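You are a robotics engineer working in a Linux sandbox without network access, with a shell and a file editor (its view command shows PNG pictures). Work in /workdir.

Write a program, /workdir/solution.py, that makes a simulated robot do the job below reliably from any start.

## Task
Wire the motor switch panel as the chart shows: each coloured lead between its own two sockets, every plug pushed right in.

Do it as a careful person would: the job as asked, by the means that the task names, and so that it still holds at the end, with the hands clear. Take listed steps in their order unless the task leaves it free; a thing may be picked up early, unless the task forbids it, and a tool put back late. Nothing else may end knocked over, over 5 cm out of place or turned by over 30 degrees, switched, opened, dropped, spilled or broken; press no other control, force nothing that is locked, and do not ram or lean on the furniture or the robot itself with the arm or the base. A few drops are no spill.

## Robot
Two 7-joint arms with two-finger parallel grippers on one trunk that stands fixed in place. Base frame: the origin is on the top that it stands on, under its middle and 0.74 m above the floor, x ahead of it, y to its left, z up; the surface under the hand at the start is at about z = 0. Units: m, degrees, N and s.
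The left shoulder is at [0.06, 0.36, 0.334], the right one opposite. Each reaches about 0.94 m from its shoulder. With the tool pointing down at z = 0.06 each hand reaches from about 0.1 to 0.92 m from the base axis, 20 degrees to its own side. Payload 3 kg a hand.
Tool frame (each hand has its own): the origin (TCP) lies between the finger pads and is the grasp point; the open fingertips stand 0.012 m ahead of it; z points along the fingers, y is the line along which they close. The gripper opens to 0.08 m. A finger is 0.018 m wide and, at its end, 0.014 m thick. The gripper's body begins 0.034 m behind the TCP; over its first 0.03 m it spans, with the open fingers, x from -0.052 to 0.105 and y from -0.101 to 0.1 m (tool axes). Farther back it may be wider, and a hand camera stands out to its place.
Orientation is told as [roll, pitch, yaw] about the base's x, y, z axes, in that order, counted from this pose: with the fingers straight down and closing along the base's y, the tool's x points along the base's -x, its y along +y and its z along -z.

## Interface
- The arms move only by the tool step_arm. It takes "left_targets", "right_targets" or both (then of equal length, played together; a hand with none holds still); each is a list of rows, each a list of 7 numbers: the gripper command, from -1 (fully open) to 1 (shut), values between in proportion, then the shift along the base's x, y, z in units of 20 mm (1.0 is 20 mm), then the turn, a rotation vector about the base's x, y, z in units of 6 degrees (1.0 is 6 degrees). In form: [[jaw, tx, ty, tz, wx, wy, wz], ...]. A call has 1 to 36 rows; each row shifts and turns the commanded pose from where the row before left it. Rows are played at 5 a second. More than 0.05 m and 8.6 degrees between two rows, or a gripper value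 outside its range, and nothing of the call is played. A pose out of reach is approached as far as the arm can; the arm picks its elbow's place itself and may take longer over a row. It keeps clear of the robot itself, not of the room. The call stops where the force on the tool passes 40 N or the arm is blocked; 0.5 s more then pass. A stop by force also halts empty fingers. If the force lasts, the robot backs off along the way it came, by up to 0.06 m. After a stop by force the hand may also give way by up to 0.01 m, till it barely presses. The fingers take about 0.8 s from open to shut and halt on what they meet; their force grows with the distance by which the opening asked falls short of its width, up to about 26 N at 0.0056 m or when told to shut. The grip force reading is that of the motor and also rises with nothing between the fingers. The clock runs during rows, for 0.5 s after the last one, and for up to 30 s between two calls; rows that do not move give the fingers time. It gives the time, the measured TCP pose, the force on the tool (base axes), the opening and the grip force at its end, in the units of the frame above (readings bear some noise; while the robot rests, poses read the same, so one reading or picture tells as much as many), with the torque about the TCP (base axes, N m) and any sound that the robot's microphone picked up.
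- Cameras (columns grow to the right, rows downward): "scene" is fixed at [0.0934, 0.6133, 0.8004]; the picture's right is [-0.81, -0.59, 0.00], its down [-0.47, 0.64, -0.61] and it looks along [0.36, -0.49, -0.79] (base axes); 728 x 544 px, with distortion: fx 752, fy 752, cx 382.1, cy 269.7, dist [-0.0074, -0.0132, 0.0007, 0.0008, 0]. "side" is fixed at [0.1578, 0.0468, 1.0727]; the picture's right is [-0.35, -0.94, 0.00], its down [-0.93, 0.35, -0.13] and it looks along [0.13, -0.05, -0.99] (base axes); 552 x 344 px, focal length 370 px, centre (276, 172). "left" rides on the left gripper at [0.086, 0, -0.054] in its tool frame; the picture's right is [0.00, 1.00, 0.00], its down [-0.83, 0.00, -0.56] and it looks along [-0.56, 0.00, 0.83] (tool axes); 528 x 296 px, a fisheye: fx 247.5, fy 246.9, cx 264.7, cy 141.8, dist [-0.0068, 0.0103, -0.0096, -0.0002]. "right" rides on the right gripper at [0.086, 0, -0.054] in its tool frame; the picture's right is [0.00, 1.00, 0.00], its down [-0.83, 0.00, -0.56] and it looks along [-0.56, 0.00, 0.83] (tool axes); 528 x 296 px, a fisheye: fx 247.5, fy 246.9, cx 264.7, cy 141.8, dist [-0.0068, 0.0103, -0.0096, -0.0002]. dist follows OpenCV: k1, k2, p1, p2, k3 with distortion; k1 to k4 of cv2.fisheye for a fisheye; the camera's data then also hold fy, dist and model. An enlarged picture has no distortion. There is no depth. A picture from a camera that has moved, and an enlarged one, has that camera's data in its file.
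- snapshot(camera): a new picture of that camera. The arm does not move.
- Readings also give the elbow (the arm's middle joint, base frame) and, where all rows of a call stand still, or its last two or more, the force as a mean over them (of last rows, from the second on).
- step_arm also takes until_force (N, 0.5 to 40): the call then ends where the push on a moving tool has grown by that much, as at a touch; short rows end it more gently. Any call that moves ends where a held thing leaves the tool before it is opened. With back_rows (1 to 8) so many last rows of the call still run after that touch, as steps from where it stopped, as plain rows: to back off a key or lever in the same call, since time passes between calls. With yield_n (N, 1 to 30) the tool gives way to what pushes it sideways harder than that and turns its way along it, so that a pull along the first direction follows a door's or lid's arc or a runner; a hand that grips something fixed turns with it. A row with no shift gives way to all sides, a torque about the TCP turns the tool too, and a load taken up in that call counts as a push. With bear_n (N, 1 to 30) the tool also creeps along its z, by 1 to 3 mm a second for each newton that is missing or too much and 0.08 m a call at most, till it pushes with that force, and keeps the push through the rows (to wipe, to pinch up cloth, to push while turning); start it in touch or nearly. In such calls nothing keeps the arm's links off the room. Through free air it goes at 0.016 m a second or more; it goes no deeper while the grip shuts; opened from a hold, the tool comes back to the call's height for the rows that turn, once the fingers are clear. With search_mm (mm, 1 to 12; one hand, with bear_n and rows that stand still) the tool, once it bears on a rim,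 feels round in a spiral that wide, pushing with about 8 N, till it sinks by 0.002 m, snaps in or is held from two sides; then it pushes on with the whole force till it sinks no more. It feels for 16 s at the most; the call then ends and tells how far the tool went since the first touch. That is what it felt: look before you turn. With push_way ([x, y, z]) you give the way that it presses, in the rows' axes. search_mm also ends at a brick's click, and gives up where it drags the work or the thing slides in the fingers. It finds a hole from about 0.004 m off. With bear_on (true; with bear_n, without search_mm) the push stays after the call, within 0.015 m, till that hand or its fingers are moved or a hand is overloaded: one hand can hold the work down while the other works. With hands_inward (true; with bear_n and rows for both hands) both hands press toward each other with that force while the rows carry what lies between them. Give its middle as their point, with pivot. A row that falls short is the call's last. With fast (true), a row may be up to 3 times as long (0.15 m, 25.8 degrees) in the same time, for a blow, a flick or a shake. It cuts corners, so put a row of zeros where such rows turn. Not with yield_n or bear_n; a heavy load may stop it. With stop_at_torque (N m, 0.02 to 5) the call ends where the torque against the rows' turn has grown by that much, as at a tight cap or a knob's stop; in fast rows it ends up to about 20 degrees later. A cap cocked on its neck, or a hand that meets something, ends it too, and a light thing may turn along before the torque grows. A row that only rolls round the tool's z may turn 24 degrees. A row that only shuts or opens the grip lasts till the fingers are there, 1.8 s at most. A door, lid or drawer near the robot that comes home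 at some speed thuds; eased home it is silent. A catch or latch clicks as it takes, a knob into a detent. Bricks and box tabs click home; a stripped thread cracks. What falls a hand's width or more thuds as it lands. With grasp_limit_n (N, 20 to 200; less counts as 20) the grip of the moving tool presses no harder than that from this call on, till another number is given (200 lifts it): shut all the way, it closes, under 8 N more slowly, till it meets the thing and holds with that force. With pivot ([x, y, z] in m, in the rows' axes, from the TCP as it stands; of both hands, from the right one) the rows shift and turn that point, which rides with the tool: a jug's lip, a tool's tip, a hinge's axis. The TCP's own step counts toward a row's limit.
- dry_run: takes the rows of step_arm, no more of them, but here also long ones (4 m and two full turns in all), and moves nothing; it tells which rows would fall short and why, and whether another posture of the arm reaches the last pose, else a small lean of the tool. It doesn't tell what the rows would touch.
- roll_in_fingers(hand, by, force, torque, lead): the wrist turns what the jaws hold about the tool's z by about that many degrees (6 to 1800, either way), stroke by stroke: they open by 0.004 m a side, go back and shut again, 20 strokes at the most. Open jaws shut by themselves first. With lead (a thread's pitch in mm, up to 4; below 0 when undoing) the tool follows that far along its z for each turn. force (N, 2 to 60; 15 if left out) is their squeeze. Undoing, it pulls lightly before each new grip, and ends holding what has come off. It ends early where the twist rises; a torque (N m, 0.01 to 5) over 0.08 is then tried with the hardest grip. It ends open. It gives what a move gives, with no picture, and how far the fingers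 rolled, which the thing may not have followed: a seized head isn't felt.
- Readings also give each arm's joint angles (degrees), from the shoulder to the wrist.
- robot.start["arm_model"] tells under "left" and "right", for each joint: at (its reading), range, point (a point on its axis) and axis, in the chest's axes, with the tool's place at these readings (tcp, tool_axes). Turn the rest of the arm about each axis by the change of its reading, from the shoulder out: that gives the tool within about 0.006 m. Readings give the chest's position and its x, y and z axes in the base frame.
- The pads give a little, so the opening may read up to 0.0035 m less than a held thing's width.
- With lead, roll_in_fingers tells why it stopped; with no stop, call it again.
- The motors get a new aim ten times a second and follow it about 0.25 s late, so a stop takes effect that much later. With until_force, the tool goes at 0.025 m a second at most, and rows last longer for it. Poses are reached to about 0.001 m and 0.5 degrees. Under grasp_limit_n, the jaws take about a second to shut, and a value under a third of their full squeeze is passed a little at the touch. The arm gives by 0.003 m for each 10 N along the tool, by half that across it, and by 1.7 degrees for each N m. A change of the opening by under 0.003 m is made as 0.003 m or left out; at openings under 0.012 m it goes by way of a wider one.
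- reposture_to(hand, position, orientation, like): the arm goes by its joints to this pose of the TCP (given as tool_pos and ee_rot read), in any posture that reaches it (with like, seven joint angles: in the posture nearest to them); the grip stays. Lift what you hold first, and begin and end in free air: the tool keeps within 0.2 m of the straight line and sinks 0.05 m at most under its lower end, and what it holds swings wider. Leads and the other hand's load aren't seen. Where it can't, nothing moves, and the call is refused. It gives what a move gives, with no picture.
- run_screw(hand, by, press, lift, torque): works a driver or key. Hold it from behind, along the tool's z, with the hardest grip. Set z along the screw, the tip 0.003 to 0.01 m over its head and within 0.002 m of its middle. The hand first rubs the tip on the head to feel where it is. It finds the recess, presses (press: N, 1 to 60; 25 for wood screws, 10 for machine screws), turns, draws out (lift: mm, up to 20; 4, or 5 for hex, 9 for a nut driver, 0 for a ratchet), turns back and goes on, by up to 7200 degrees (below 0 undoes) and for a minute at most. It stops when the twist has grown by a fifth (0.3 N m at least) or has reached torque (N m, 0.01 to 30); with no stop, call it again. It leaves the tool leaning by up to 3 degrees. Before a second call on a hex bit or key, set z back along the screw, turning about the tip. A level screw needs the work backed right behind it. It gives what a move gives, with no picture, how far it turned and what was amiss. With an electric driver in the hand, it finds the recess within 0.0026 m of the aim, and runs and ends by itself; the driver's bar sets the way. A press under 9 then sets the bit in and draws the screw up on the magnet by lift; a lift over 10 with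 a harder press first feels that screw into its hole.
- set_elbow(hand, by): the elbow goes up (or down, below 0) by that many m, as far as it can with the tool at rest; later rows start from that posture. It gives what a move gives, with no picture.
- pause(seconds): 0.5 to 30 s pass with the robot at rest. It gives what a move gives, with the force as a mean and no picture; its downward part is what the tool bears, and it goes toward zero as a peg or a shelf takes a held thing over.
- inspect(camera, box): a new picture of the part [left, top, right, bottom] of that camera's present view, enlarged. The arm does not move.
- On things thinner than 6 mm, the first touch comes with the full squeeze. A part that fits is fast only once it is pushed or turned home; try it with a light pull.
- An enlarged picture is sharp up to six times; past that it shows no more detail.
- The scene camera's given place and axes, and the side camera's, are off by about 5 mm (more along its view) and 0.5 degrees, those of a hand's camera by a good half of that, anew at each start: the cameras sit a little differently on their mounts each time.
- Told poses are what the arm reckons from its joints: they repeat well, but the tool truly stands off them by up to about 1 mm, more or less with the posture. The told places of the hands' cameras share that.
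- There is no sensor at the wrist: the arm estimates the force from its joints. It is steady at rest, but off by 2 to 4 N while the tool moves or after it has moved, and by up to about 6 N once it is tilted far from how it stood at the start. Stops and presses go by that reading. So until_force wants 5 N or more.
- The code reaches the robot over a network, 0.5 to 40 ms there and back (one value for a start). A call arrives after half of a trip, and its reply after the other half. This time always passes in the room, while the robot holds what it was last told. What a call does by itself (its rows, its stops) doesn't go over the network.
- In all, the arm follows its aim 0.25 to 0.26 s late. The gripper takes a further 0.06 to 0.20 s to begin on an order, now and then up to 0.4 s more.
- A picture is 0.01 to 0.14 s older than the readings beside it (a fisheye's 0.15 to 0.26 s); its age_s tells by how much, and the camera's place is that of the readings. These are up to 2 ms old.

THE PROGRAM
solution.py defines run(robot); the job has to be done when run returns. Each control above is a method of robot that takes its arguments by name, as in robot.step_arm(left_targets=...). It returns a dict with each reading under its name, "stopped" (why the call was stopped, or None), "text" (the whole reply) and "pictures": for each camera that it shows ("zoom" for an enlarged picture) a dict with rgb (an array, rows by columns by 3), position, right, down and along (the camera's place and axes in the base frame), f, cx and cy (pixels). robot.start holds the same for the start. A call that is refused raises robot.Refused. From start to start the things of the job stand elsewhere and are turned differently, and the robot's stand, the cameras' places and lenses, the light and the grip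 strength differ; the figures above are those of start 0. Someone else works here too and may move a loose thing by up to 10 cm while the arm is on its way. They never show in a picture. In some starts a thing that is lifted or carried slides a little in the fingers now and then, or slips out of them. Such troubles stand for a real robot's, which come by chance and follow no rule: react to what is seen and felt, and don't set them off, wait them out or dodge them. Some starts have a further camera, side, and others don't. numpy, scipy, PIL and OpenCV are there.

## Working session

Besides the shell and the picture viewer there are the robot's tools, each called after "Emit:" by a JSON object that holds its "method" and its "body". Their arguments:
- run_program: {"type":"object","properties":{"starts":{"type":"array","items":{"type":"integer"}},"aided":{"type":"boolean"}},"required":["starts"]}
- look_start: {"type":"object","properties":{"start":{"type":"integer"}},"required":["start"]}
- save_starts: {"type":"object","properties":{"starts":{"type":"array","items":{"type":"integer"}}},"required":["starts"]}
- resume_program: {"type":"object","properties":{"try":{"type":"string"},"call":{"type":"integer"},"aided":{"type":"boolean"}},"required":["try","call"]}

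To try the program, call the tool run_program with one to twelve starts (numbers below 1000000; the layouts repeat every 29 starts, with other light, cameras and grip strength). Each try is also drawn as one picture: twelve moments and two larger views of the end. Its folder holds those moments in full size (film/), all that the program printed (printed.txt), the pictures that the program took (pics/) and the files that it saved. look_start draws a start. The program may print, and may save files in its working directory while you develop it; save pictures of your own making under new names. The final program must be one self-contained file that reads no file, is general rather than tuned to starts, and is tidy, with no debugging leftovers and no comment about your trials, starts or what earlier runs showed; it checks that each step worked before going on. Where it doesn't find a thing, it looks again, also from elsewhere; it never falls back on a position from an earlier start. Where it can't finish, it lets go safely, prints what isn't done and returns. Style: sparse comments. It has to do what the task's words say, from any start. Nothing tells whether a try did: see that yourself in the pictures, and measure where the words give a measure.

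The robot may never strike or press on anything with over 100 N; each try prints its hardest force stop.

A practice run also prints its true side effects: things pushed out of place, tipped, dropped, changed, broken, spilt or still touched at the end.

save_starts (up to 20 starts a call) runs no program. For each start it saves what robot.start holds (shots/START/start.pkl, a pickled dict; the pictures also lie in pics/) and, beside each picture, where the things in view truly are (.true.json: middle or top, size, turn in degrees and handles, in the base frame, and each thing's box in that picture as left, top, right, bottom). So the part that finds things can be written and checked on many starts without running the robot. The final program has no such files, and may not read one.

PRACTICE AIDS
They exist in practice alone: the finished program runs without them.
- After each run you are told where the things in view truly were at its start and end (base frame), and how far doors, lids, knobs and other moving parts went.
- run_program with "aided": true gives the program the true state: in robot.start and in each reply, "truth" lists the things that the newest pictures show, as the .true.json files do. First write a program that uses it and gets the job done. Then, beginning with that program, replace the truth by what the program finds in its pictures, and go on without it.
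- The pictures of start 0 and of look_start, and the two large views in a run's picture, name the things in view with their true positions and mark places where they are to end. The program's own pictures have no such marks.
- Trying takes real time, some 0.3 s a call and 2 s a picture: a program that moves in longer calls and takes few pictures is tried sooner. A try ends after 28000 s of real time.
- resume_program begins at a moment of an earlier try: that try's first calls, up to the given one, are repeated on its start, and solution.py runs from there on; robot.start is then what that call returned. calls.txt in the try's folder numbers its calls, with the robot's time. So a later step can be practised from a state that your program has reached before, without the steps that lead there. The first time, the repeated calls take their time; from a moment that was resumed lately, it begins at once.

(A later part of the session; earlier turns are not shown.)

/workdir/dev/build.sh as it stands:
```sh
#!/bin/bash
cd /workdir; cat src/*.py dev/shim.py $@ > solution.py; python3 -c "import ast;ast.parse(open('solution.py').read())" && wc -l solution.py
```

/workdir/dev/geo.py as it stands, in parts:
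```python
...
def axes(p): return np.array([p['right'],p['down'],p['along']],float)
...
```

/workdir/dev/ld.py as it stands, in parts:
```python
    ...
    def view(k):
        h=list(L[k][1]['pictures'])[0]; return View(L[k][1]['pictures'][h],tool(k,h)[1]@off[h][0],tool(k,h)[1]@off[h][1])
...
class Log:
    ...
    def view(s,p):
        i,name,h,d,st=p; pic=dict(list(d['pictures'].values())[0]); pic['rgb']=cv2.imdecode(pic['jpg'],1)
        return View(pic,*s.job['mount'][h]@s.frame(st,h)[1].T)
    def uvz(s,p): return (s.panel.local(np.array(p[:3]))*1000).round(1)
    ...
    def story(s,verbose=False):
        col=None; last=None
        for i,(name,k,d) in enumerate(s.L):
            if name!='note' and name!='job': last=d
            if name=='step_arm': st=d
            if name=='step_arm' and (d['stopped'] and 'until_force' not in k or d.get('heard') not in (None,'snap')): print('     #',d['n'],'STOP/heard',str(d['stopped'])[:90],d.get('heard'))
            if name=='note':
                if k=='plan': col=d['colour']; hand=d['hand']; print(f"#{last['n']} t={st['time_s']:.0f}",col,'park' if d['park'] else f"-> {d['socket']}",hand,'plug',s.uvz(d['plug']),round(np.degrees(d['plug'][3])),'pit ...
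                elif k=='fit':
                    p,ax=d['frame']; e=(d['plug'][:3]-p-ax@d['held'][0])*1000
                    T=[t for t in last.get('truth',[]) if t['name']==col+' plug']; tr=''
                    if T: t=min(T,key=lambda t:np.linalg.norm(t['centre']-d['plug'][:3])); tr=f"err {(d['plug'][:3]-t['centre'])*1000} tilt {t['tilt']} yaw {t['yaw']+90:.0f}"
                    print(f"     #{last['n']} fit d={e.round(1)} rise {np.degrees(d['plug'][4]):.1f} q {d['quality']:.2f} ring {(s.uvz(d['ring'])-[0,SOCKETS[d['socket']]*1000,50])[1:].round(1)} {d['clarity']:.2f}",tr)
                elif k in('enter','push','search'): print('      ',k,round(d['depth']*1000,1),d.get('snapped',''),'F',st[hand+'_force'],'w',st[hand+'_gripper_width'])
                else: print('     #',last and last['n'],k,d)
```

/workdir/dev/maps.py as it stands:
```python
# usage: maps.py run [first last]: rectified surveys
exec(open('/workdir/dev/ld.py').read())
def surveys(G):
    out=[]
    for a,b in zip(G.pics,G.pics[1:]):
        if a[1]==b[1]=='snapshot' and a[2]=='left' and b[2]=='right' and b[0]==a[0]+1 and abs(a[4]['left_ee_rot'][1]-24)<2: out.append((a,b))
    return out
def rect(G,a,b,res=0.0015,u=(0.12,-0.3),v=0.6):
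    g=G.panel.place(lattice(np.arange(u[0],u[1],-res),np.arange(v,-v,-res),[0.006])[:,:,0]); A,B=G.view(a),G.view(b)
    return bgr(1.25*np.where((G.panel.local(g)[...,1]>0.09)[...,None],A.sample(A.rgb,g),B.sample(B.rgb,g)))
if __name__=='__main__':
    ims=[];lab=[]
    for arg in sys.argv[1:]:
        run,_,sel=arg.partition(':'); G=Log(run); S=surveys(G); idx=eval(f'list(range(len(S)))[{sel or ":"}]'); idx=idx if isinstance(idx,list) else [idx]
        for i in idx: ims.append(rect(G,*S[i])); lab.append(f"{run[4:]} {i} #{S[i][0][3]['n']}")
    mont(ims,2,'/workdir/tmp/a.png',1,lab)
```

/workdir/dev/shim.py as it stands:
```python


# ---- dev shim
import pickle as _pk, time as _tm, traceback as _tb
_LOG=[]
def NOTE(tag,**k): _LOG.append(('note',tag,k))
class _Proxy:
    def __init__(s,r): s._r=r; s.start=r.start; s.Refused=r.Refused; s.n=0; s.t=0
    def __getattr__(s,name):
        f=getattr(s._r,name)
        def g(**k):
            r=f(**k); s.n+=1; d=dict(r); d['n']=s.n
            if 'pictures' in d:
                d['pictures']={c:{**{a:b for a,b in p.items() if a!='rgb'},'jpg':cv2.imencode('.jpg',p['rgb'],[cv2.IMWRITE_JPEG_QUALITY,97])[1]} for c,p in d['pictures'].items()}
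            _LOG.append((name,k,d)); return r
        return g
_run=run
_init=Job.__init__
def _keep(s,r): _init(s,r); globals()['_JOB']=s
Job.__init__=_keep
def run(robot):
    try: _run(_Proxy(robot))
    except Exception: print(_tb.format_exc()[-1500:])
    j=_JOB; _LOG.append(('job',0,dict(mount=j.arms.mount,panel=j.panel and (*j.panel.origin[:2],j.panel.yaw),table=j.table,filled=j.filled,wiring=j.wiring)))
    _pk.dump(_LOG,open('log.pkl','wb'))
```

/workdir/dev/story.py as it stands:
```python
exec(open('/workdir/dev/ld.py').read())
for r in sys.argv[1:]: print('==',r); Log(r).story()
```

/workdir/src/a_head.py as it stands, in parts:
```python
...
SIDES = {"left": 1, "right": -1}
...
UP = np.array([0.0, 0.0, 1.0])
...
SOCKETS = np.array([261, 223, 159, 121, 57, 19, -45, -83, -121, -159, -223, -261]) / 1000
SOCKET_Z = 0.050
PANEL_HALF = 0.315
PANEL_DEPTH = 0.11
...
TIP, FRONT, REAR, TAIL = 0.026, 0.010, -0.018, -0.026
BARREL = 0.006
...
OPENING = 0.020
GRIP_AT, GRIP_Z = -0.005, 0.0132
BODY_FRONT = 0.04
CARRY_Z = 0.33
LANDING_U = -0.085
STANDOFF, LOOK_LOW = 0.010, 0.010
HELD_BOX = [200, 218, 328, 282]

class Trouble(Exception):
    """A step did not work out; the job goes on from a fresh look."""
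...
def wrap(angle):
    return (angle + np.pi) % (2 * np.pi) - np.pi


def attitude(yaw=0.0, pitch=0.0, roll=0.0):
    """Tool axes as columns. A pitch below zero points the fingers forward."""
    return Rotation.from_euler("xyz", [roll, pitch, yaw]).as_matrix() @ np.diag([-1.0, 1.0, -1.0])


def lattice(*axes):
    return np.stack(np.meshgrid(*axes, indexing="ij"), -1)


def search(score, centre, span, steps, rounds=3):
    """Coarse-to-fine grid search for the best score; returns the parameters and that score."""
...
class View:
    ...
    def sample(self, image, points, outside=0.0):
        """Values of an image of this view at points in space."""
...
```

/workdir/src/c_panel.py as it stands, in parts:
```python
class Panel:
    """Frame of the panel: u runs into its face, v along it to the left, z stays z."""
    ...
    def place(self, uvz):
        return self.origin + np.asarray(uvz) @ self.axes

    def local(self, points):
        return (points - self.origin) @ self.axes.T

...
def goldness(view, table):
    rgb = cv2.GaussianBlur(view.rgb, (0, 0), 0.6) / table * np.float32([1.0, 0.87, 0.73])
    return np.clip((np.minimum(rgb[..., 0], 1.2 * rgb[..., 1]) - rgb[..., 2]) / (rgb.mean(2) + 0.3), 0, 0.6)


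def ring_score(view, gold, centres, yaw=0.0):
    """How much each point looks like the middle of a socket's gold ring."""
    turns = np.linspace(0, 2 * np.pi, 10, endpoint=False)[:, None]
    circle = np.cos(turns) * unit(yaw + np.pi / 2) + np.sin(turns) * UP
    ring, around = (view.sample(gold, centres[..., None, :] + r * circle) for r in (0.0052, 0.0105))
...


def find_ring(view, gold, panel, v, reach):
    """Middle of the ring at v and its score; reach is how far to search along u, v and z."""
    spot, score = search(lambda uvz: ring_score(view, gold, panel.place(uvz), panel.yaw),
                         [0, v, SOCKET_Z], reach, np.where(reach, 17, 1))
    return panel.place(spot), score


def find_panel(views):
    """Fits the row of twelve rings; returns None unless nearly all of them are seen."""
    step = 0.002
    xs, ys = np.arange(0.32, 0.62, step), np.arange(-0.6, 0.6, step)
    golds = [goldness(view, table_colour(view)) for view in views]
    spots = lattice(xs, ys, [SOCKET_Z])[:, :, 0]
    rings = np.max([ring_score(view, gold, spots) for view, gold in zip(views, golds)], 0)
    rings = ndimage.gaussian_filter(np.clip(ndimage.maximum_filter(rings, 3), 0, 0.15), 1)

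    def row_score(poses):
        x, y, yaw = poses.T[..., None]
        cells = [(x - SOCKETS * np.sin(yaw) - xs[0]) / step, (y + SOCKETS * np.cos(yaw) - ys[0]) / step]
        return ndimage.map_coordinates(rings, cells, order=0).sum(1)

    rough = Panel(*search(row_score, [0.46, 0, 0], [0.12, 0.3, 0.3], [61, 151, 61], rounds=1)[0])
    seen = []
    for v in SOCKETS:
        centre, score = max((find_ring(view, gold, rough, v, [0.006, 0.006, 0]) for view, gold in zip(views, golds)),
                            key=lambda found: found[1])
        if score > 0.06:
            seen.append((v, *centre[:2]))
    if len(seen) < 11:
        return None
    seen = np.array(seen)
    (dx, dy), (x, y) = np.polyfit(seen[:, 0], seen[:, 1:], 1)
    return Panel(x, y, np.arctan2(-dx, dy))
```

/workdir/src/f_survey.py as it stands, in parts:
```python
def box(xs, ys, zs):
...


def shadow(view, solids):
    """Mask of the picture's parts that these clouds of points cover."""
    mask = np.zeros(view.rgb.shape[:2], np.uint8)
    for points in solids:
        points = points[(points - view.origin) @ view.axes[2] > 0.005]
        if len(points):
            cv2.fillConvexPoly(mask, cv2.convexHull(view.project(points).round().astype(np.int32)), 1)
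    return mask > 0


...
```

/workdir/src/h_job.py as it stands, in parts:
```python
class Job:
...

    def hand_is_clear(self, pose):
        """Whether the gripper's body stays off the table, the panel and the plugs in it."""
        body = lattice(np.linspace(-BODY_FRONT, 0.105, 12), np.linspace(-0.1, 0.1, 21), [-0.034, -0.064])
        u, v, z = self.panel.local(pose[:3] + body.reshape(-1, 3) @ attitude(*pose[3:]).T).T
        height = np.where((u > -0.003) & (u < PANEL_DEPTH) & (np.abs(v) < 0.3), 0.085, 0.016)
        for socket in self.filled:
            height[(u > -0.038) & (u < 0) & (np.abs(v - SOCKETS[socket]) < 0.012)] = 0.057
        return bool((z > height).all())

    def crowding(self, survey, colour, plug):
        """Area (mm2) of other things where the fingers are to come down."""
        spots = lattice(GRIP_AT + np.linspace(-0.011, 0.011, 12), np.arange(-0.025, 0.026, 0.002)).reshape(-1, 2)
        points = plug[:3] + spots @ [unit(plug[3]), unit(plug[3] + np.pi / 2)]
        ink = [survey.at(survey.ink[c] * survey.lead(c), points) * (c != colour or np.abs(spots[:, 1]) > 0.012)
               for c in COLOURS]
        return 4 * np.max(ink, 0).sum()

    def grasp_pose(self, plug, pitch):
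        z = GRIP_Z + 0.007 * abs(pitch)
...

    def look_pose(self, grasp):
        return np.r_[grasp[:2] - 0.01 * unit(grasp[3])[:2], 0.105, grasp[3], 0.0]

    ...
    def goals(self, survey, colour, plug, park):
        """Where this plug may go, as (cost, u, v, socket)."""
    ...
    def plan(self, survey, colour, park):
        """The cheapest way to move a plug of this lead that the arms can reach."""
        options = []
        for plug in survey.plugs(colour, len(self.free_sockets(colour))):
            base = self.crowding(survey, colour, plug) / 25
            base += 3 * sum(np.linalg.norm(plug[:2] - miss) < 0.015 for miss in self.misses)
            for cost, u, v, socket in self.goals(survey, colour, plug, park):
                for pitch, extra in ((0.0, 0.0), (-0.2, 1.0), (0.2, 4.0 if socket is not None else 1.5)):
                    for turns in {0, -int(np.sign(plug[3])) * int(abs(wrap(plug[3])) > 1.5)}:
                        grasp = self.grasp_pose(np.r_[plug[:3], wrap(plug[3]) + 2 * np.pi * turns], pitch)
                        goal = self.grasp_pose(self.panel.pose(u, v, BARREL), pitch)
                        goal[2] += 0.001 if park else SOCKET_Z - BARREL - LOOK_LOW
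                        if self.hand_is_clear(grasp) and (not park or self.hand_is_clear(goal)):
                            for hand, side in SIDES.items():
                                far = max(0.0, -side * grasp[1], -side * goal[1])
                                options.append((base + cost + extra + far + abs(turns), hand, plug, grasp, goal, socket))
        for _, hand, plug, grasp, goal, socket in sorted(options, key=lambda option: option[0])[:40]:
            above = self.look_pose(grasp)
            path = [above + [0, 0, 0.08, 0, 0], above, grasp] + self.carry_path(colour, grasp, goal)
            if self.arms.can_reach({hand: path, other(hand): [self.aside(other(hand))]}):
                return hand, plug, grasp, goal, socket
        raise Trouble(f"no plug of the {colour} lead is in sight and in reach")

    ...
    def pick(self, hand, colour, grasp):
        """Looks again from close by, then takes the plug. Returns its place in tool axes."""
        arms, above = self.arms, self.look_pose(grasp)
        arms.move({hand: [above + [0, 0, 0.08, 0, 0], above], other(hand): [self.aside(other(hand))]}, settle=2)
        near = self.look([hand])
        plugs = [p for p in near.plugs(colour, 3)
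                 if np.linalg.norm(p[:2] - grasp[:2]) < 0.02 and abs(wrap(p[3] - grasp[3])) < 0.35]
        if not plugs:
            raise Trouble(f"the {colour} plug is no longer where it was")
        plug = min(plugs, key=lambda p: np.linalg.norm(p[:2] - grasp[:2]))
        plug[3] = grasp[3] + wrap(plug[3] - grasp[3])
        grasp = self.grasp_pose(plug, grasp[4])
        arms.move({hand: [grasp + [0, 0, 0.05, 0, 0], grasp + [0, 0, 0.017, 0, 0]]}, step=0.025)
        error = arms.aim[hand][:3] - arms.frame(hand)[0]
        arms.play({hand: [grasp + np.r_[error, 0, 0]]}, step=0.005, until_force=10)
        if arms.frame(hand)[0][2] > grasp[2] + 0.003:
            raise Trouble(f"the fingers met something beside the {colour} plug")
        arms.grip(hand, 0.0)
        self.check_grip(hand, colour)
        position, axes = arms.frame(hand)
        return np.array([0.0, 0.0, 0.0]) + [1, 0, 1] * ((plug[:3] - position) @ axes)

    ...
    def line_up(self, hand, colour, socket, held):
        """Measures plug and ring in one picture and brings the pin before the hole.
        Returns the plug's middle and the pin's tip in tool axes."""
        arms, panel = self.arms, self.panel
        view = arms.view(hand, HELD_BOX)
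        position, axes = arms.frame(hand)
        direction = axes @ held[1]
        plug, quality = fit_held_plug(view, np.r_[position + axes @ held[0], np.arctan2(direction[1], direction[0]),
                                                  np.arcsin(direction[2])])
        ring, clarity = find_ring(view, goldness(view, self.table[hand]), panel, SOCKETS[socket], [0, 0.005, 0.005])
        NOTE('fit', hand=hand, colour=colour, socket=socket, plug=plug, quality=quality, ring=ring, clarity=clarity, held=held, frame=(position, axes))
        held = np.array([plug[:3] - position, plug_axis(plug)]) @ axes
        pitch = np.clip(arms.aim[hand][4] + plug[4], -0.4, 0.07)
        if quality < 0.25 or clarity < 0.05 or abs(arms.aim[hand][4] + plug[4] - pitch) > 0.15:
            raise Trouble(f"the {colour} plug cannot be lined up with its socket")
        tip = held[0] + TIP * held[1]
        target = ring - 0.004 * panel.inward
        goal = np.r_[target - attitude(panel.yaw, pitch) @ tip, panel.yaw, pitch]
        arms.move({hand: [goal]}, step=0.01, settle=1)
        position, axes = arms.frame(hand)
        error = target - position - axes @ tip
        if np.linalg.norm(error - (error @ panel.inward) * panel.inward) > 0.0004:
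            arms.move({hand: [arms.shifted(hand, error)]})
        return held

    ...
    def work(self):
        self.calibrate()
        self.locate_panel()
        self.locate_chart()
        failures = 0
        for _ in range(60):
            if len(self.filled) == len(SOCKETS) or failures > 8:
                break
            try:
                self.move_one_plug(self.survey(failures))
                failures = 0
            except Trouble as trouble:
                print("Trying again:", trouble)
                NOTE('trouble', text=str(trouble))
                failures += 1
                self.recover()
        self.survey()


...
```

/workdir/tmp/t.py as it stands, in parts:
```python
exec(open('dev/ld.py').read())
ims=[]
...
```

View /workdir/tmp/a.png

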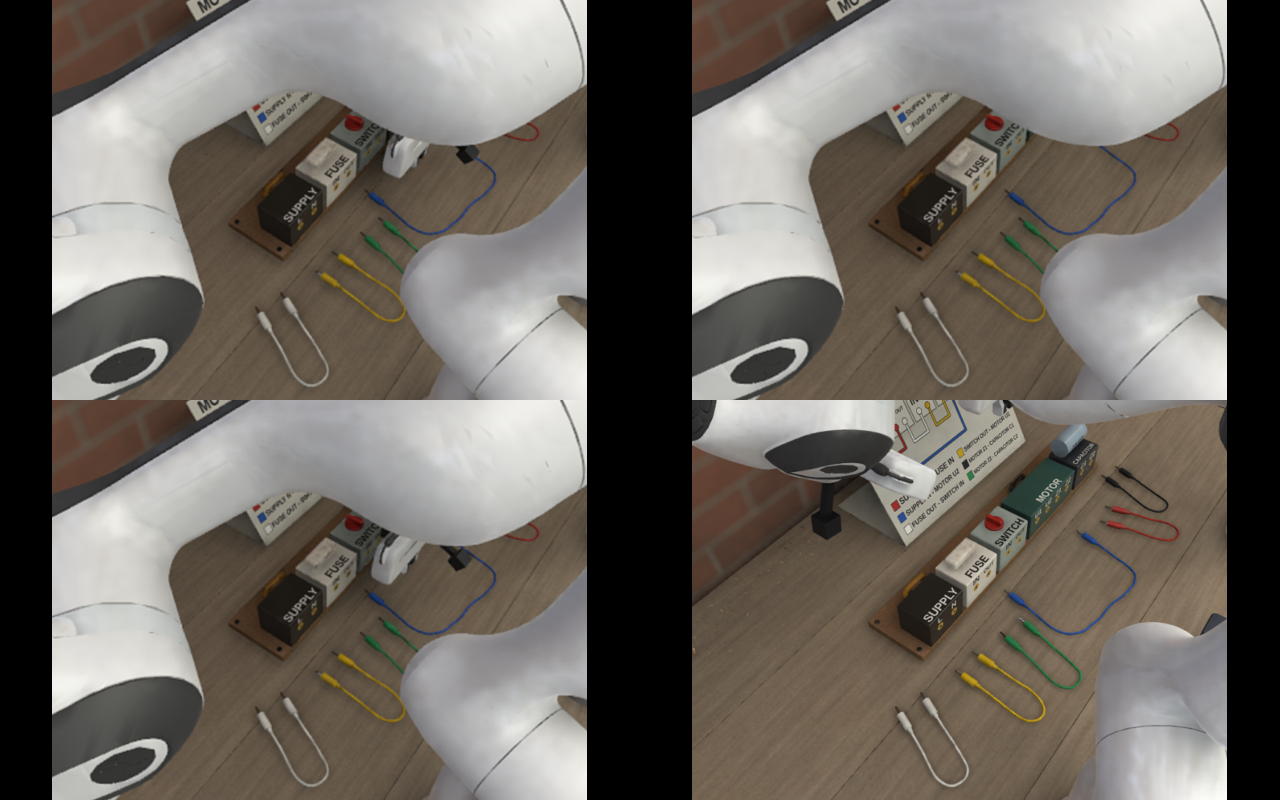

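```bash
cd /workdir
python3 - <<'E'
import re
def sub(f,a,b,n=1):
    s=open(f).read(); assert s.count(a)>=1,(f,a); open(f,'w').write(s.replace(a,b) if n==0 else s.replace(a,b,n))
sub('src/a_head.py',"GRIP_AT, GRIP_Z = -0.005, 0.0132\nBODY_FRONT = 0.04\n","GRIP_AT, GRIP_Z = -0.009, 0.0132\n")
sub('src/a_head.py',"HELD_BOX = [200, 218, 328, 282]","HELD_BOX = [200, 206, 328, 286]")
sub('src/c_panel.py','''def find_ring(view, gold, panel, v, reach):
    """Middle of the ring at v and its score; reach is how far to search along u, v and z."""
    spot, score = search(lambda uvz: ring_score(view, gold, panel.place(uvz), panel.yaw),
                         [0, v, SOCKET_Z], reach, np.where(reach, 17, 1))
    return panel.place(spot), score
''','''def find_ring(view, gold, panel, v):
    """Middle of the ring near v in a distant picture, and its score."""
    spot, score = search(lambda uvz: ring_score(view, gold, panel.place(uvz), panel.yaw),
                         [0, v, SOCKET_Z], [0.006, 0.006, 0], [17, 17, 1])
    return panel.place(spot), score


def fit_ring(view, gold, panel, v):
    """Middle of the ring near v, from its outer edge in an enlarged picture, and its score."""
    turns = np.linspace(0, 2 * np.pi, 32, endpoint=False)[:, None]
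    circle = np.cos(turns) * panel.left + np.sin(turns) * UP

    def edge(uvz):
        inner, outer = (view.sample(gold, panel.place(uvz)[:, None] + (RING + r) * circle) for r in (-0.0004, 0.0004))
        return (inner - outer).mean(1)

    spot, score = search(edge, [0, v, SOCKET_Z], [0, 0.006, 0.006], [1, 31, 31])
    return panel.place(spot), score
''')
sub('src/c_panel.py',"max((find_ring(view, gold, rough, v, [0.006, 0.006, 0]) for view, gold in zip(views, golds)),","max((find_ring(view, gold, rough, v) for view, gold in zip(views, golds)),")
sub('src/a_head.py',"SOCKET_Z = 0.050\n","SOCKET_Z, RING = 0.050, 0.0075\n")
sub('src/h_job.py',"find_ring(view, goldness(view, self.table[hand]), panel, SOCKETS[socket], [0, 0.005, 0.005])","fit_ring(view, goldness(view, self.table[hand]), panel, SOCKETS[socket])")
s=open('src/h_job.py').read()
a=s.index("    def hand_is_clear"); b=s.index("    def crowding")
s=s[:a]+'''    def hand_is_clear(self, pose):
        """Whether the gripper's body stays off the table, the panel and the plugs in it."""
        u, v, z = self.panel.local(pose[:3] + HAND_BODY @ attitude(*pose[3:]).T).T
        height = np.where((u > -0.003) & (u < PANEL_DEPTH) & (np.abs(v) < 0.3), 0.085, 0.016)
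        height[(u > 0.025) & (u < PANEL_DEPTH) & (v < -0.19) & (v > -0.3)] = 0.132
        for socket in self.filled:
            height[(u > -0.031) & (u < -0.003) & (np.abs(v - SOCKETS[socket]) < 0.01)] = 0.057
        return bool((z > height).all())

'''+s[b:]
a=s.index("    def look_pose")
s=s[:a]+'''    def clear_grasp(self, plug, pitch):
        """A grasp with room for the hand, or None. Near the panel the hand stays squarer to it than the plug."""
        for slack in (0.0, 0.1, 0.2, 0.3):
            pose = self.grasp_pose(plug, pitch)
            pose[3] -= np.clip(wrap(plug[3] - self.panel.yaw), -slack, slack)
            if self.hand_is_clear(pose):
                return pose
        return None

'''+s[a:]
a=s.index("            for cost, u, v, socket in self.goals"); b=s.index("        for _, hand, plug, grasp, goal, socket in sorted")
s=s[:a]+'''            goals = self.goals(survey, colour, plug, park)
            for pitch, extra in ((0.0, 0.0), (-0.13, 0.5), (-0.25, 1.0), (0.2, 1.5 if park else 4.0)):
                grasp = self.clear_grasp(np.r_[plug[:3], wrap(plug[3])], pitch)
                for cost, u, v, socket in goals if grasp is not None else ():
                    goal = self.grasp_pose(self.panel.pose(u, v, BARREL), pitch)
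                    goal[2] += 0.001 if park else SOCKET_Z - BARREL - LOOK_LOW
                    end = goal + np.r_[(FRONT + STANDOFF + 0.006) * self.panel.inward + LOOK_LOW * UP, 0, 0]
                    if self.hand_is_clear(goal if park else end):
                        cost += base + extra + 6 * abs(wrap(grasp[3] - plug[3]))
                        for turns in {0, -int(np.sign(grasp[3])) * int(abs(grasp[3]) > 1.5)}:
                            for hand, side in SIDES.items():
                                far = max(0.0, -side * grasp[1], -side * goal[1])
                                options.append((cost + far + abs(turns), hand, plug,
                                                grasp + [0, 0, 0, 2 * np.pi * turns, 0], goal, socket))
'''+s[b:]
s=s.replace("abs(wrap(p[3] - grasp[3])) < 0.35]","abs(wrap(p[3] - grasp[3])) < 0.6]")
s=s.replace('''        grasp = self.grasp_pose(plug, grasp[4])
''','''        grasp = self.clear_grasp(plug, grasp[4])
        if grasp is None:
            raise Trouble(f"there is no room for the hand at the {colour} plug")
        NOTE('near', plug=plug, grasp=grasp)
        arms.opening[hand] = OPENING + 0.02 * abs(grasp[3] - plug[3])
''')
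s=s.replace("np.array([0.0, 0.0, 0.0]) + [1, 0, 1] * ((plug[:3] - position) @ axes)","[1, 0, 1] * ((plug[:3] - position) @ axes)")
s=s.replace("failures > 8","failures > 3")
open('src/h_job.py','w').write(s)
s=open('src/f_survey.py').read()
s=s.replace('''def shadow(view''','''# The gripper's body, the box at its front and its camera, in tool axes.
HAND_BODY = np.concatenate([lattice([-0.02, 0, 0.02], np.linspace(-0.1, 0.1, 21), [-0.034, -0.06]).reshape(-1, 3),
                            box((-0.052, -0.027), (-0.047, 0.047), (-0.044, -0.07)),
                            box((0.07, 0.09), (-0.025, 0.025), (-0.047, -0.08)),
                            box((0.09, 0.105), (-0.025, 0.025), (-0.06, -0.08))])


def shadow(view''',1)
open('src/f_survey.py','w').write(s)
s=open('dev/ld.py').read()
s=s.replace("                elif k in('enter'","                elif k=='near':\n                    if verbose: print('     near',s.uvz(d['plug']),round(np.degrees(d['plug'][3])),'grasp',s.uvz(d['grasp']),round(np.degrees(d['grasp'][3])))\n                elif k in('enter'")
open('dev/ld.py','w').write(s)
E
dev/build.sh; cat > tmp/m.py <<'E'
exec(open('/workdir/dev/ld.py').read())
NOTE=lambda *a,**k:0
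j=Job.__new__(Job); j.panel=Panel(0.43,0,0); j.filled={1:'blue',7:'blue',5:'yellow'}
for u in (-0.033,-0.036,-0.04,-0.045,-0.05):
  for yaw in (0,-0.2,-0.4):
    r=[j.clear_grasp(np.r_[j.panel.place([u,-0.031,0.006]),yaw,0],p) for p in (0,-0.13,-0.25)]
    print(u,yaw,[None if g is None else round(g[3],2) for g in r])
for v in SOCKETS: print(v,[j.hand_is_clear(j.grasp_pose(j.panel.pose(-0.010,v,0.006),p)+[0,0,0.044,0,0]) for p in (0,-0.13,-0.25,0.2)])
E
python3 tmp/m.py
```

```text
956 solution.py
-0.033 0 [None, None, np.float64(0.0)]
-0.033 -0.2 [None, None, np.float64(0.0)]
-0.033 -0.4 [None, None, None]
-0.036 0 [None, None, np.float64(0.0)]
-0.036 -0.2 [None, None, np.float64(-0.1)]
-0.036 -0.4 [None, None, None]
-0.04 0 [None, np.float64(0.0), np.float64(0.0)]
-0.04 -0.2 [None, np.float64(0.0), np.float64(-0.1)]
-0.04 -0.4 [None, None, np.float64(-0.1)]
-0.045 0 [None, np.float64(0.0), np.float64(0.0)]
-0.045 -0.2 [None, np.float64(-0.1), np.float64(-0.2)]
-0.045 -0.4 [None, np.float64(-0.1), np.float64(-0.2)]
-0.05 0 [np.float64(0.0), np.float64(0.0), np.float64(0.0)]
-0.05 -0.2 [np.float64(0.0), np.float64(-0.2), np.float64(-0.2)]
-0.05 -0.4 [None, np.float64(-0.2), np.float64(-0.3)]
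0.261 [True, True, True, True]
0.223 [True, True, True, True]
0.159 [True, True, True, True]
0.121 [True, True, True, True]
0.057 [True, True, True, True]
0.019 [True, True, True, True]
-0.045 [True, True, True, True]
-0.083 [True, True, True, True]
-0.121 [True, True, True, True]
-0.159 [False, False, True, False]
-0.223 [False, False, True, False]
-0.261 [False, False, True, False]
```

```bash
cd /workdir; python3 - <<'E'
s=open('src/h_job.py').read()
a="                        cost += base + extra + 6 * abs(wrap(grasp[3] - plug[3]))\n"
assert a in s
s=s.replace(a,a+"                        cost += 2 * (not self.hand_is_clear(grasp + np.r_[0.003 * self.panel.inward, 0, 0]))\n")
open('src/h_job.py','w').write(s)
E
dev/build.sh; grep -n "HAND_BODY\|clear_grasp" solution.py
```

```text
957 solution.py
370:HAND_BODY = np.concatenate([lattice([-0.02, 0, 0.02], np.linspace(-0.1, 0.1, 21), [-0.034, -0.06]).reshape(-1, 3),
679:        u, v, z = self.panel.local(pose[:3] + HAND_BODY @ attitude(*pose[3:]).T).T
698:    def clear_grasp(self, plug, pitch):
760:                grasp = self.clear_grasp(np.r_[plug[:3], wrap(plug[3])], pitch)
793:        grasp = self.clear_grasp(plug, grasp[4])
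```

Emit:
{"method": "run_program", "body": {"starts": [0,4,5,7,16], "aided": true}}

```text
start 0: the program ran to its end; ended at 202 s after 156 calls; force stops 0; side effects: none; picture: runs/012_start0/film.png
truly, at the start (base frame, m): yellow link lead middle [0.267, 0.234, 0.003]; yellow plug middle [0.35, 0.254, 0.006], turned -92.0 degrees; yellow plug middle [0.348, 0.208, 0.006], turned -92.0 degrees; green link lead middle [0.247, 0.145, 0.003]; green plug middle [0.332, 0.151, 0.006], turned -102.0 degrees; green plug middle [0.323, 0.106, 0.006], turned -101.0 degrees; blue link lead middle [0.26, -0.023, 0.003]; blue plug middle [0.379, 0.068, 0.006], turned -99.0 degrees; blue plug middle [0.345, -0.145, 0.006], turned -99.0 degrees; red link lead middle [0.246, -0.251, 0.003]; red plug middle [0.32, -0.208, 0.006], turned -75.0 degrees; red plug middle [0.332, -0.252, 0.006], turned -75.0 degrees; black link lead middle [0.299, -0.327, 0.003]; black plug middle [0.385, -0.325, 0.006], turned -103.0 degrees; black plug middle [0.374, -0.369, 0.006], turned -103.0 degrees; white link lead middle [0.304, 0.38, 0.003]
truly, at the end (base frame, m): yellow link lead middle [0.34, -0.053, 0.034]; yellow plug middle [0.42, -0.022, 0.05], turned -90.0 degrees; yellow plug middle [0.42, -0.086, 0.05], turned -90.0 degrees; green link lead middle [0.297, -0.461, 0.004]; green plug middle [0.386, -0.45, 0.007], turned -97.0 degrees; green plug middle [0.37, -0.488, 0.006], turned -87.0 degrees; blue link lead middle [0.341, 0.03, 0.028]; blue plug middle [0.42, 0.182, 0.05], turned -90.0 degrees; blue plug middle [0.42, -0.124, 0.05], turned -91.0 degrees; red link lead middle [0.246, -0.251, 0.003]; red plug middle [0.32, -0.208, 0.006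], turned -75.0 degrees; red plug middle [0.332, -0.252, 0.006], turned -75.0 degrees; black link lead middle [0.299, -0.327, 0.003]; black plug middle [0.385, -0.325, 0.006], turned -103.0 degrees; black plug middle [0.374, -0.369, 0.006], turned -103.0 degrees; white link lead middle [0.326, 0.067, 0.018]
Trying again: no plug of the white lead is in sight and in reach
Trying again: no plug of the white lead is in sight and in reach
Trying again: no plug of the white lead is in sight and in reach
Trying again: no plug of the white lead is in sight and in reach
5 plugs in

start 4: the program ran to its end; ended at 175 s after 125 calls; force stops 0; side effects: none; picture: runs/012_start4/film.png
truly, at the start (base frame, m): yellow link lead middle [0.214, 0.219, 0.003]; yellow plug middle [0.299, 0.223, 0.006], turned -102.0 degrees; yellow plug middle [0.29, 0.178, 0.006], turned -102.0 degrees; green link lead middle [0.292, 0.142, 0.003]; green plug middle [0.368, 0.181, 0.006], turned -78.0 degrees; green plug middle [0.377, 0.136, 0.006], turned -78.0 degrees; blue link lead middle [0.255, -0.051, 0.003]; blue plug middle [0.344, 0.068, 0.006], turned -84.0 degrees; blue plug middle [0.369, -0.146, 0.006], turned -84.0 degrees; red link lead middle [0.198, -0.109, 0.004]; red plug middle [0.279, -0.08, 0.006], turned -86.0 degrees; red plug middle [0.281, -0.126, 0.006], turned -85.0 degrees; black link lead middle [0.282, -0.241, 0.003]; black plug middle [0.367, -0.236, 0.006], turned -102.0 degrees; black plug middle [0.358, -0.281, 0.006], turned -101.0 degrees; white link lead middle [0.249, 0.319, 0.003]
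truly, at the end (base frame, m): yellow link lead middle [0.332, -0.071, 0.025]; yellow plug middle [0.404, -0.043, 0.007], turned -92.0 degrees; yellow plug middle [0.42, -0.086, 0.05], turned -90.0 degrees; green link lead middle [0.3, 0.56, 0.004]; green plug middle [0.389, 0.578, 0.006], turned -93.0 degrees; green plug middle [0.374, 0.53, 0.006], turned -88.0 degrees; blue link lead middle [0.344, 0.029, 0.025]; blue plug middle [0.42, 0.182, 0.05], turned -90.0 degrees; blue plug middle [0.42, -0.124, 0.05], turned -90.0 degrees; red link lead middle [0.301, -0.467, 0.003]; red plug middle [0.389, -0.451, 0.006], turned -94.0 degrees; red plug middle [0.377, -0.485, 0.006], turned -82.0 degrees; black link lead middle [0.282, -0.241, 0.003]; black plug middle [0.367, -0.236, 0.006], turned -102.0 degrees; black plug middle [0.358, -0.281, 0.006], turned -101.0 degrees; white link lead middle [0.249, 0.319, 0.003]
Trying again: no plug of the yellow lead is in sight and in reach
Trying again: no plug of the yellow lead is in sight and in reach
Trying again: no plug of the yellow lead is in sight and in reach
Trying again: no plug of the yellow lead is in sight and in reach
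3 plugs in

start 5: the program ran to its end; ended at 217 s after 161 calls; force stops 0; side effects: none; picture: runs/012_start5/film.png
truly, at the start (base frame, m): yellow link lead middle [0.222, 0.203, 0.003]; yellow plug middle [0.304, 0.227, 0.006], turned -89.0 degrees; yellow plug middle [0.305, 0.181, 0.006], turned -89.0 degrees; green link lead middle [0.202, 0.053, 0.003]; green plug middle [0.283, 0.08, 0.006], turned -86.0 degrees; green plug middle [0.286, 0.034, 0.006], turned -86.0 degrees; blue link lead middle [0.272, -0.044, 0.003]; blue plug middle [0.386, 0.051, 0.006], turned -97.0 degrees; blue plug middle [0.361, -0.163, 0.006], turned -97.0 degrees; red link lead middle [0.249, -0.244, 0.003]; red plug middle [0.326, -0.207, 0.006], turned -81.0 degrees; red plug middle [0.334, -0.253, 0.006], turned -81.0 degrees; black link lead middle [0.265, -0.343, 0.003]; black plug middle [0.343, -0.309, 0.006], turned -82.0 degrees; black plug middle [0.35, -0.355, 0.006], turned -82.0 degrees; white link lead middle [0.245, 0.341, 0.003]
truly, at the end (base frame, m): yellow link lead middle [0.34, -0.054, 0.034]; yellow plug middle [0.42, -0.022, 0.05], turned -90.0 degrees; yellow plug middle [0.42, -0.086, 0.05], turned -90.0 degrees; green link lead middle [0.301, 0.534, 0.004]; green plug middle [0.375, 0.558, 0.006], turned -95.0 degrees; green plug middle [0.39, 0.516, 0.006], turned -87.0 degrees; blue link lead middle [0.345, 0.03, 0.019]; blue plug middle [0.42, 0.182, 0.05], turned -90.0 degrees; blue plug middle [0.42, -0.124, 0.05], turned -91.0 degrees; red link lead middle [0.249, -0.244, 0.003]; red plug middle [0.326, -0.207, 0.006], turned -81.0 degrees; red plug middle [0.334, -0.253, 0.006], turned -81.0 degrees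; black link lead middle [0.265, -0.343, 0.003]; black plug middle [0.343, -0.309, 0.006], turned -82.0 degrees; black plug middle [0.35, -0.355, 0.006], turned -82.0 degrees; white link lead middle [0.333, 0.083, 0.019]
Trying again: the white plug cannot be lined up with its socket
Trying again: no plug of the white lead is in sight and in reach
Trying again: no plug of the white lead is in sight and in reach
Trying again: no plug of the white lead is in sight and in reach
5 plugs in

start 7: the program ran to its end; ended at 187 s after 132 calls; force stops 0; side effects: none; picture: runs/012_start7/film.png
truly, at the start (base frame, m): yellow link lead middle [0.27, 0.311, 0.003]; yellow plug middle [0.353, 0.335, 0.006], turned -89.0 degrees; yellow plug middle [0.354, 0.289, 0.006], turned -89.0 degrees; green link lead middle [0.288, 0.239, 0.003]; green plug middle [0.373, 0.241, 0.006], turned -104.0 degrees; green plug middle [0.362, 0.196, 0.006], turned -104.0 degrees; blue link lead middle [0.212, 0.048, 0.004]; blue plug middle [0.325, 0.144, 0.006], turned -95.0 degrees; blue plug middle [0.304, -0.07, 0.006], turned -98.0 degrees; red link lead middle [0.237, -0.043, 0.003]; red plug middle [0.29, 0.025, 0.006], turned -53.0 degrees; red plug middle [0.316, -0.013, 0.006], turned -54.0 degrees; black link lead middle [0.28, -0.2, 0.003]; black plug middle [0.365, -0.204, 0.006], turned -108.0 degrees; black plug middle [0.351, -0.248, 0.006], turned -108.0 degrees; white link lead middle [0.393, 0.477, 0.003]
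truly, at the end (base frame, m): yellow link lead middle [0.295, 0.319, 0.009]; yellow plug middle [0.317, 0.237, 0.006], turned 34.0 degrees; yellow plug middle [0.334, 0.25, 0.006], turned 9.0 degrees; green link lead middle [0.301, -0.512, 0.004]; green plug middle [0.374, -0.482, 0.006], turned -91.0 degrees; green plug middle [0.391, -0.531, 0.006], turned -86.0 degrees; blue link lead middle [0.34, 0.129, 0.03]; blue plug middle [0.42, 0.282, 0.05], turned -90.0 degrees; blue plug middle [0.42, -0.024, 0.05], turned -90.0 degrees; red link lead middle [0.299, -0.399, 0.003]; red plug middle [0.372, -0.374, 0.006], turned -95.0 degrees; red plug middle [0.389, -0.413, 0.006], turned -86.0 degrees; black link lead middle [0.28, -0.2, 0.003]; black plug middle [0.365, -0.204, 0.006], turned -108.0 degrees; black plug middle [0.351, -0.248, 0.006], turned -108.0 degrees; white link lead middle [0.393, 0.477, 0.003]
Trying again: the left hand fell short
Trying again: the left hand fell short
Trying again: the fingers met something beside the yellow plug
Trying again: the fingers met something beside the yellow plug
2 plugs in

start 16: the program ran to its end; ended at 117 s after 87 calls; force stops 0; side effects: none; picture: runs/012_start16/film.png
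truly, at the start (base frame, m): yellow link lead middle [0.249, 0.244, 0.003]; yellow plug middle [0.334, 0.248, 0.006], turned -102.0 degrees; yellow plug middle [0.325, 0.204, 0.006], turned -102.0 degrees; green link lead middle [0.249, 0.019, 0.006]; green plug middle [0.335, 0.007, 0.006], turned -110.0 degrees; green plug middle [0.318, -0.025, 0.006], turned -105.0 degrees; blue link lead middle [0.27, -0.051, 0.003]; blue plug middle [0.366, 0.063, 0.006], turned -86.0 degrees; blue plug middle [0.379, -0.152, 0.006], turned -86.0 degrees; red link lead middle [0.287, -0.251, 0.003]; red plug middle [0.361, -0.209, 0.006], turned -76.0 degrees; red plug middle [0.372, -0.253, 0.006], turned -76.0 degrees; black link lead middle [0.224, -0.34, 0.003]; black plug middle [0.304, -0.308, 0.006], turned -83.0 degrees; black plug middle [0.309, -0.353, 0.006], turned -83.0 degrees; white link lead middle [0.375, 0.331, 0.003]
truly, at the end (base frame, m): yellow link lead middle [0.299, 0.413, 0.003]; yellow plug middle [0.372, 0.446, 0.006], turned -89.0 degrees; yellow plug middle [0.39, 0.398, 0.006], turned -85.0 degrees; green link lead middle [0.296, -0.463, 0.004]; green plug middle [0.388, -0.451, 0.006], turned -95.0 degrees; green plug middle [0.366, -0.501, 0.006], turned -93.0 degrees; blue link lead middle [0.319, 0.048, 0.015]; blue plug middle [0.42, 0.182, 0.05], turned -90.0 degrees; blue plug middle [0.369, -0.143, 0.006], turned -141.0 degrees; red link lead middle [0.287, -0.251, 0.003]; red plug middle [0.361, -0.209, 0.006], turned -76.0 degrees; red plug middle [0.372, -0.253, 0.006], turned -76.0 degrees; black link lead middle [0.224, -0.34, 0.003]; black plug middle [0.304, -0.308, 0.006], turned -83.0 degrees; black plug middle [0.309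, -0.353, 0.006], turned -83.0 degrees; white link lead middle [0.375, 0.331, 0.003]
Trying again: there is no room for the hand at the blue plug
Trying again: there is no room for the hand at the blue plug
Trying again: there is no room for the hand at the blue plug
Trying again: there is no room for the hand at the blue plug
1 plugs in
```

```bash
cd /workdir; python3 dev/story.py 012_start0 012_start4 012_start5 012_start7 012_start16 | cut -c1-200; python3 dev/maps.py 012_start0:-3 012_start4:-3 012_start5:-3 012_start7:-1 012_start16:-1 012_start7:-4
```

```text
== 012_start0
#12 t=12 yellow park left plug [-77.3 293.7   6. ] -2 pitch 0.0 goal [-49. 530.  14.]
#25 t=36 green park right plug [-96. 191.   6.] -13 pitch 0.0 goal [ -49. -410.   14.]
#38 t=64 blue -> 7 right plug [ -85.  -105.3    6. ] -8 pitch 0.0 goal [-45. -83.  47.]
     #45 fit d=[ 2.6  0.  -2.5] rise 3.0 q 0.82 ring [ 0.3 -0.8] 0.47 err [ 2.01  0.65 -2.79] tilt 90 yaw 0
       enter 9.2  F [-6.8, -2.8, 1.1] w 0.0104
       push 19.7 True F [-18.6, -3.4, 0.4] w 0.0104
#56 t=86 blue -> 1 left plug [-48. 107.   6.] -10 pitch -0.25 goal [-47. 223.  49.]
     #63 fit d=[ 0.9  0.2 -0.8] rise 2.1 q 0.70 ring [0.8 0. ] 0.44 err [ 1.74  1.2  -1.34] tilt 90 yaw 0
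       enter 8.9  F [-6.4, -0.5, 0.3] w 0.0108
       push 19.8 True F [-24.6, 3.0, -0.8] w 0.0104
#73 t=106 yellow -> 5 left plug [-39.7 530.7   6. ] -8 pitch 0.0 goal [-45.  19.  47.]
     #81 fit d=[ 0.5  0.3 -0.8] rise -0.1 q 0.90 ring [0.4 0.6] 0.51 err [ 1.82  1.35 -0.57] tilt 90 yaw 0
       enter 8.0  F [-5.3, -0.2, 1.6] w 0.0104
       push 19.0 True F [-20.0, 4.6, 2.0] w 0.0104
#92 t=138 yellow -> 6 right plug [-67.3 -38.    6. ] -32 pitch -0.25 goal [-47. -45.  49.]
     #99 fit d=[ 6.   0.3 -0.4] rise -4.2 q 0.59 ring [ 0.5 -0.7] 0.56 err [-1.94  0.6  -0.63] tilt 87 yaw -2
       enter 9.0  F [-6.6, -1.8, -0.2] w 0.0101
       push 18.2 True F [-21.0, -3.4, 0.6] w 0.0101
#110 t=159 white -> 3 left plug [-39. 411.   6.] -21 pitch 0.0 goal [-45. 121.  47.]
     #118 fit d=[ 2.7  0.2 -2.8] rise 4.3 q 0.74 ring [0.4 0.7] 0.39 
       enter 8.6  F [-3.1, -0.4, -2.4] w 0.0104
       push 20.7 True F [-15.7, 0.6, 1.0] w 0.0104
     # 128 trouble {'text': 'no plug of the white lead is in sight and in reach'}
     # 133 trouble {'text': 'no plug of the white lead is in sight and in reach'}
     # 146 trouble {'text': 'no plug of the white lead is in sight and in reach'}
     # 151 trouble {'text': 'no plug of the white lead is in sight and in reach'}
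== 012_start4
#12 t=12 red park right plug [-150.7  -40.3    6. ] 4 pitch 0.0 goal [ -49. -410.   14.]
#25 t=39 yellow park left plug [-129.7  264.7    6. ] -14 pitch 0.0 goal [-49. 500.  14.]
#38 t=62 green park left plug [-62.7 222.7   6. ] 12 pitch 0.0 goal [-49. 620.  14.]
#51 t=87 blue -> 7 right plug [ -60.  -105.7    6. ] 7 pitch 0.0 goal [-45. -83.  47.]
     #58 fit d=[ 4.3  0.5 -2.7] rise 4.2 q 0.81 ring [ 1.1 -0.1] 0.47 err [ 3.84  0.6  -3.14] tilt 90 yaw 0
       enter 8.8  F [-5.3, 3.7, -0.7] w 0.0105
       push 22.8 True F [-13.8, 2.3, -3.6] w 0.0105
#69 t=109 blue -> 1 left plug [-85.  109.3   6. ] 4 pitch 0.0 goal [-45. 223.  47.]
     #76 fit d=[ 1.1  0.8 -1.1] rise 2.0 q 0.81 ring [1.4 0. ] 0.40 err [ 1.46  1.2  -0.81] tilt 90 yaw 0
       enter 9.4  F [-5.3, 3.4, 0.6] w 0.0105
       push 20.6 True F [-25.6, 2.1, 2.6] w 0.0105
#87 t=130 yellow -> 6 left plug [-55.7 469.    6. ] 7 pitch 0.0 goal [-45. -45.  47.]
     #95 fit d=[ 0.4  0.8 -1.3] rise 0.9 q 0.86 ring [ 1.2 -0.3] 0.49 err [ 1.12  0.59 -0.87] tilt 90 yaw 0
       enter 7.8  F [-6.9, 2.1, 1.8] w 0.0105
       push 19.5 True F [-25.3, 6.1, 2.0] w 0.0109
     # 105 trouble {'text': 'no plug of the yellow lead is in sight and in reach'}
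     # 110 trouble {'text': 'no plug of the yellow lead is in sight and in reach'}
     # 115 trouble {'text': 'no plug of the yellow lead is in sight and in reach'}
     # 120 trouble {'text': 'no plug of the yellow lead is in sight and in reach'}
== 012_start5
#12 t=12 yellow park left plug [-124.3  268.     6. ] 1 pitch 0.0 goal [-49. 500.  14.]
#25 t=35 green park left plug [-141.3   75.7    6. ] 3 pitch 0.0 goal [-49. 560.  14.]
#38 t=62 blue -> 7 right plug [ -68.7 -124.     6. ] -6 pitch 0.0 goal [-45. -83.  47.]
     #45 fit d=[ 1.   0.6 -0.3] rise -0.2 q 0.85 ring [1.  0.2] 0.48 err [ 0.17  0.27 -0.  ] tilt 90 yaw 0
       enter 7.8  F [-7.6, -2.5, 0.2] w 0.0107
       push 18.3 True F [-23.5, -3.6, 3.5] w 0.0107
#56 t=83 blue -> 1 left plug [-39.3  92.3   6. ] -7 pitch -0.25 goal [-47. 223.  49.]
     #63 fit d=[ 2.2  0.1 -0.6] rise 3.6 q 0.73 ring [1.2 0.5] 0.42 err [ 2.68  0.25 -0.58] tilt 90 yaw -1
       enter 8.5  F [-5.9, 1.2, 1.9] w 0.0104
       push 19.1 True F [-20.7, 0.6, 1.8] w 0.0104
#73 t=104 yellow -> 5 left plug [-40.3 502.7   6. ] -7 pitch 0.0 goal [-45.  19.  47.]
     #81 fit d=[ 0.5  0.3 -0.2] rise -0.2 q 0.91 ring [1.2 0.3] 0.45 err [ 0.44  0.29 -1.  ] tilt 89 yaw 0
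       enter 9.2  F [-4.3, 0.4, 0.6] w 0.0107
       push 18.4 True F [-20.5, 4.6, 5.5] w 0.0104
#92 t=134 yellow -> 6 right plug [-72.9 -36.9   6. ] -36 pitch -0.25 goal [-47. -45.  49.]
     #99 fit d=[7.6 0.6 0.1] rise -3.5 q 0.61 ring [ 0.8 -0.5] 0.52 err [ 0.14 -0.2  -0.07] tilt 88 yaw -1
       enter 8.8  F [-3.8, -0.8, -1.6] w 0.0096
       push 17.5 True F [-24.9, -1.3, 2.0] w 0.0096
#112 t=156 white -> 3 right plug [-102.   358.4    6. ] 2 pitch 0.0 goal [-45. 121.  47.]
     #120 fit d=[ 0.5  0.4 -1.4] rise 1.3 q 0.80 ring [ 0.8 -0.3] 0.38 
       enter 9.8  F [-4.0, -3.0, 1.4] w 0.0104
       push 18.4 True F [-23.4, -9.3, 5.8] w 0.0104
#131 t=188 white -> 4 left plug [-31.3 170.6   6. ] 7 pitch -0.25 goal [-47.  57.  49.]
     #138 fit d=[-0.8 -0.2 -4.8] rise -20.1 q 0.67 ring [1.3 0.5] 0.49 
     # 138 trouble {'text': 'the white plug cannot be lined up with its socket'}
     # 146 trouble {'text': 'no plug of the white lead is in sight and in reach'}
     # 151 trouble {'text': 'no plug of the white lead is in sight and in reach'}
     # 156 trouble {'text': 'no plug of the white lead is in sight and in reach'}
== 012_start7
#13 t=12 red park right plug [-112.3  -73.     6. ] 37 pitch 0.0 goal [ -49. -470.   14.]
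#26 t=36 yellow park left plug [-75.3 276.    6. ] 2 pitch 0.0 goal [-49. 530.  14.]
#39 t=60 green park right plug [-67.3 136.    6. ] -15 pitch 0.0 goal [ -49. -590.   14.]
#52 t=87 blue -> 7 right plug [-115.7 -144.4    6. ] 9 pitch 0.0 goal [-45. -83.  47.]
     #59 fit d=[ 4.3 -0.3 -2.7] rise 3.5 q 0.79 ring [1.3 0.6] 0.39 err [ 4.09  0.84 -2.87] tilt 90 yaw 0
       enter 9.3  F [-4.4, 1.9, -7.1] w 0.0106
       push 22.2 True F [-15.7, 1.0, -5.2] w 0.0103
#70 t=108 blue -> 1 left plug [-104.3   85.     6. ] 2 pitch 0.0 goal [-45. 223.  47.]
     #77 fit d=[ 6.1  0.6 -4.9] rise 5.4 q 0.73 ring [0.8 0. ] 0.24 err [ 4.18  0.88 -3.88] tilt 90 yaw 0
       enter 8.9  F [-4.5, 0.3, -3.0] w 0.01
       push 16.6 False F [-32.9, -0.9, -0.5] w 0.01
       push 24.6 True F [-21.5, 0.0, -3.6] w 0.0099
#89 t=131 yellow -> 5 left plug [-41.  528.4   6. ] -1 pitch 0.0 goal [-45.  19.  47.]
     # 96 trouble {'text': 'the left hand fell short'}
     # 99 STOP/heard None thud
     # 102 trouble {'text': 'the left hand fell short'}
#109 t=158 yellow -> 6 right plug [-114.  180.    6.] -57 pitch 0.0 goal [-45. -45.  47.]
     # 113 trouble {'text': 'the fingers met something beside the yellow plug'}
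#122 t=173 yellow -> 6 right plug [-113.3  179.7    6. ] -59 pitch -0.13 goal [-46. -45.  48.]
     # 126 trouble {'text': 'the fingers met something beside the yellow plug'}
== 012_start16
#12 t=12 yellow park left plug [-104.3  243.     6. ] -12 pitch 0.0 goal [-49. 440.  14.]
#25 t=34 green park right plug [-95.   45.7   6. ] -22 pitch 0.0 goal [ -49. -410.   14.]
#38 t=61 blue -> 1 left plug [-63. 101.   6.] -9 pitch 0.0 goal [-45. 223.  47.]
     #45 fit d=[0.7 0.5 0. ] rise 1.3 q 0.85 ring [0.  0.4] 0.23 err [ 0.45  0.12 -0.36] tilt 90 yaw 0
       enter 9.0  F [-4.9, 1.2, 0.2] w 0.0109
       push 18.1 True F [-24.5, 1.7, 6.9] w 0.0109
#56 t=85 blue -> 7 right plug [ -61.3 -101.     6. ] -51 pitch -0.25 goal [-47. -83.  49.]
     # 58 trouble {'text': 'there is no room for the hand at the blue plug'}
#64 t=93 blue -> 7 right plug [-62.3 -99.3   6. ] -50 pitch -0.25 goal [-47. -83.  49.]
     # 66 trouble {'text': 'there is no room for the hand at the blue plug'}
#72 t=101 blue -> 7 right plug [ -61.  -101.3    6. ] -50 pitch -0.25 goal [-47. -83.  49.]
     # 74 trouble {'text': 'there is no room for the hand at the blue plug'}
#80 t=109 blue -> 7 right plug [ -61.7 -101.     6. ] -51 pitch -0.25 goal [-47. -83.  49.]
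     # 82 trouble {'text': 'there is no room for the hand at the blue plug'}
```

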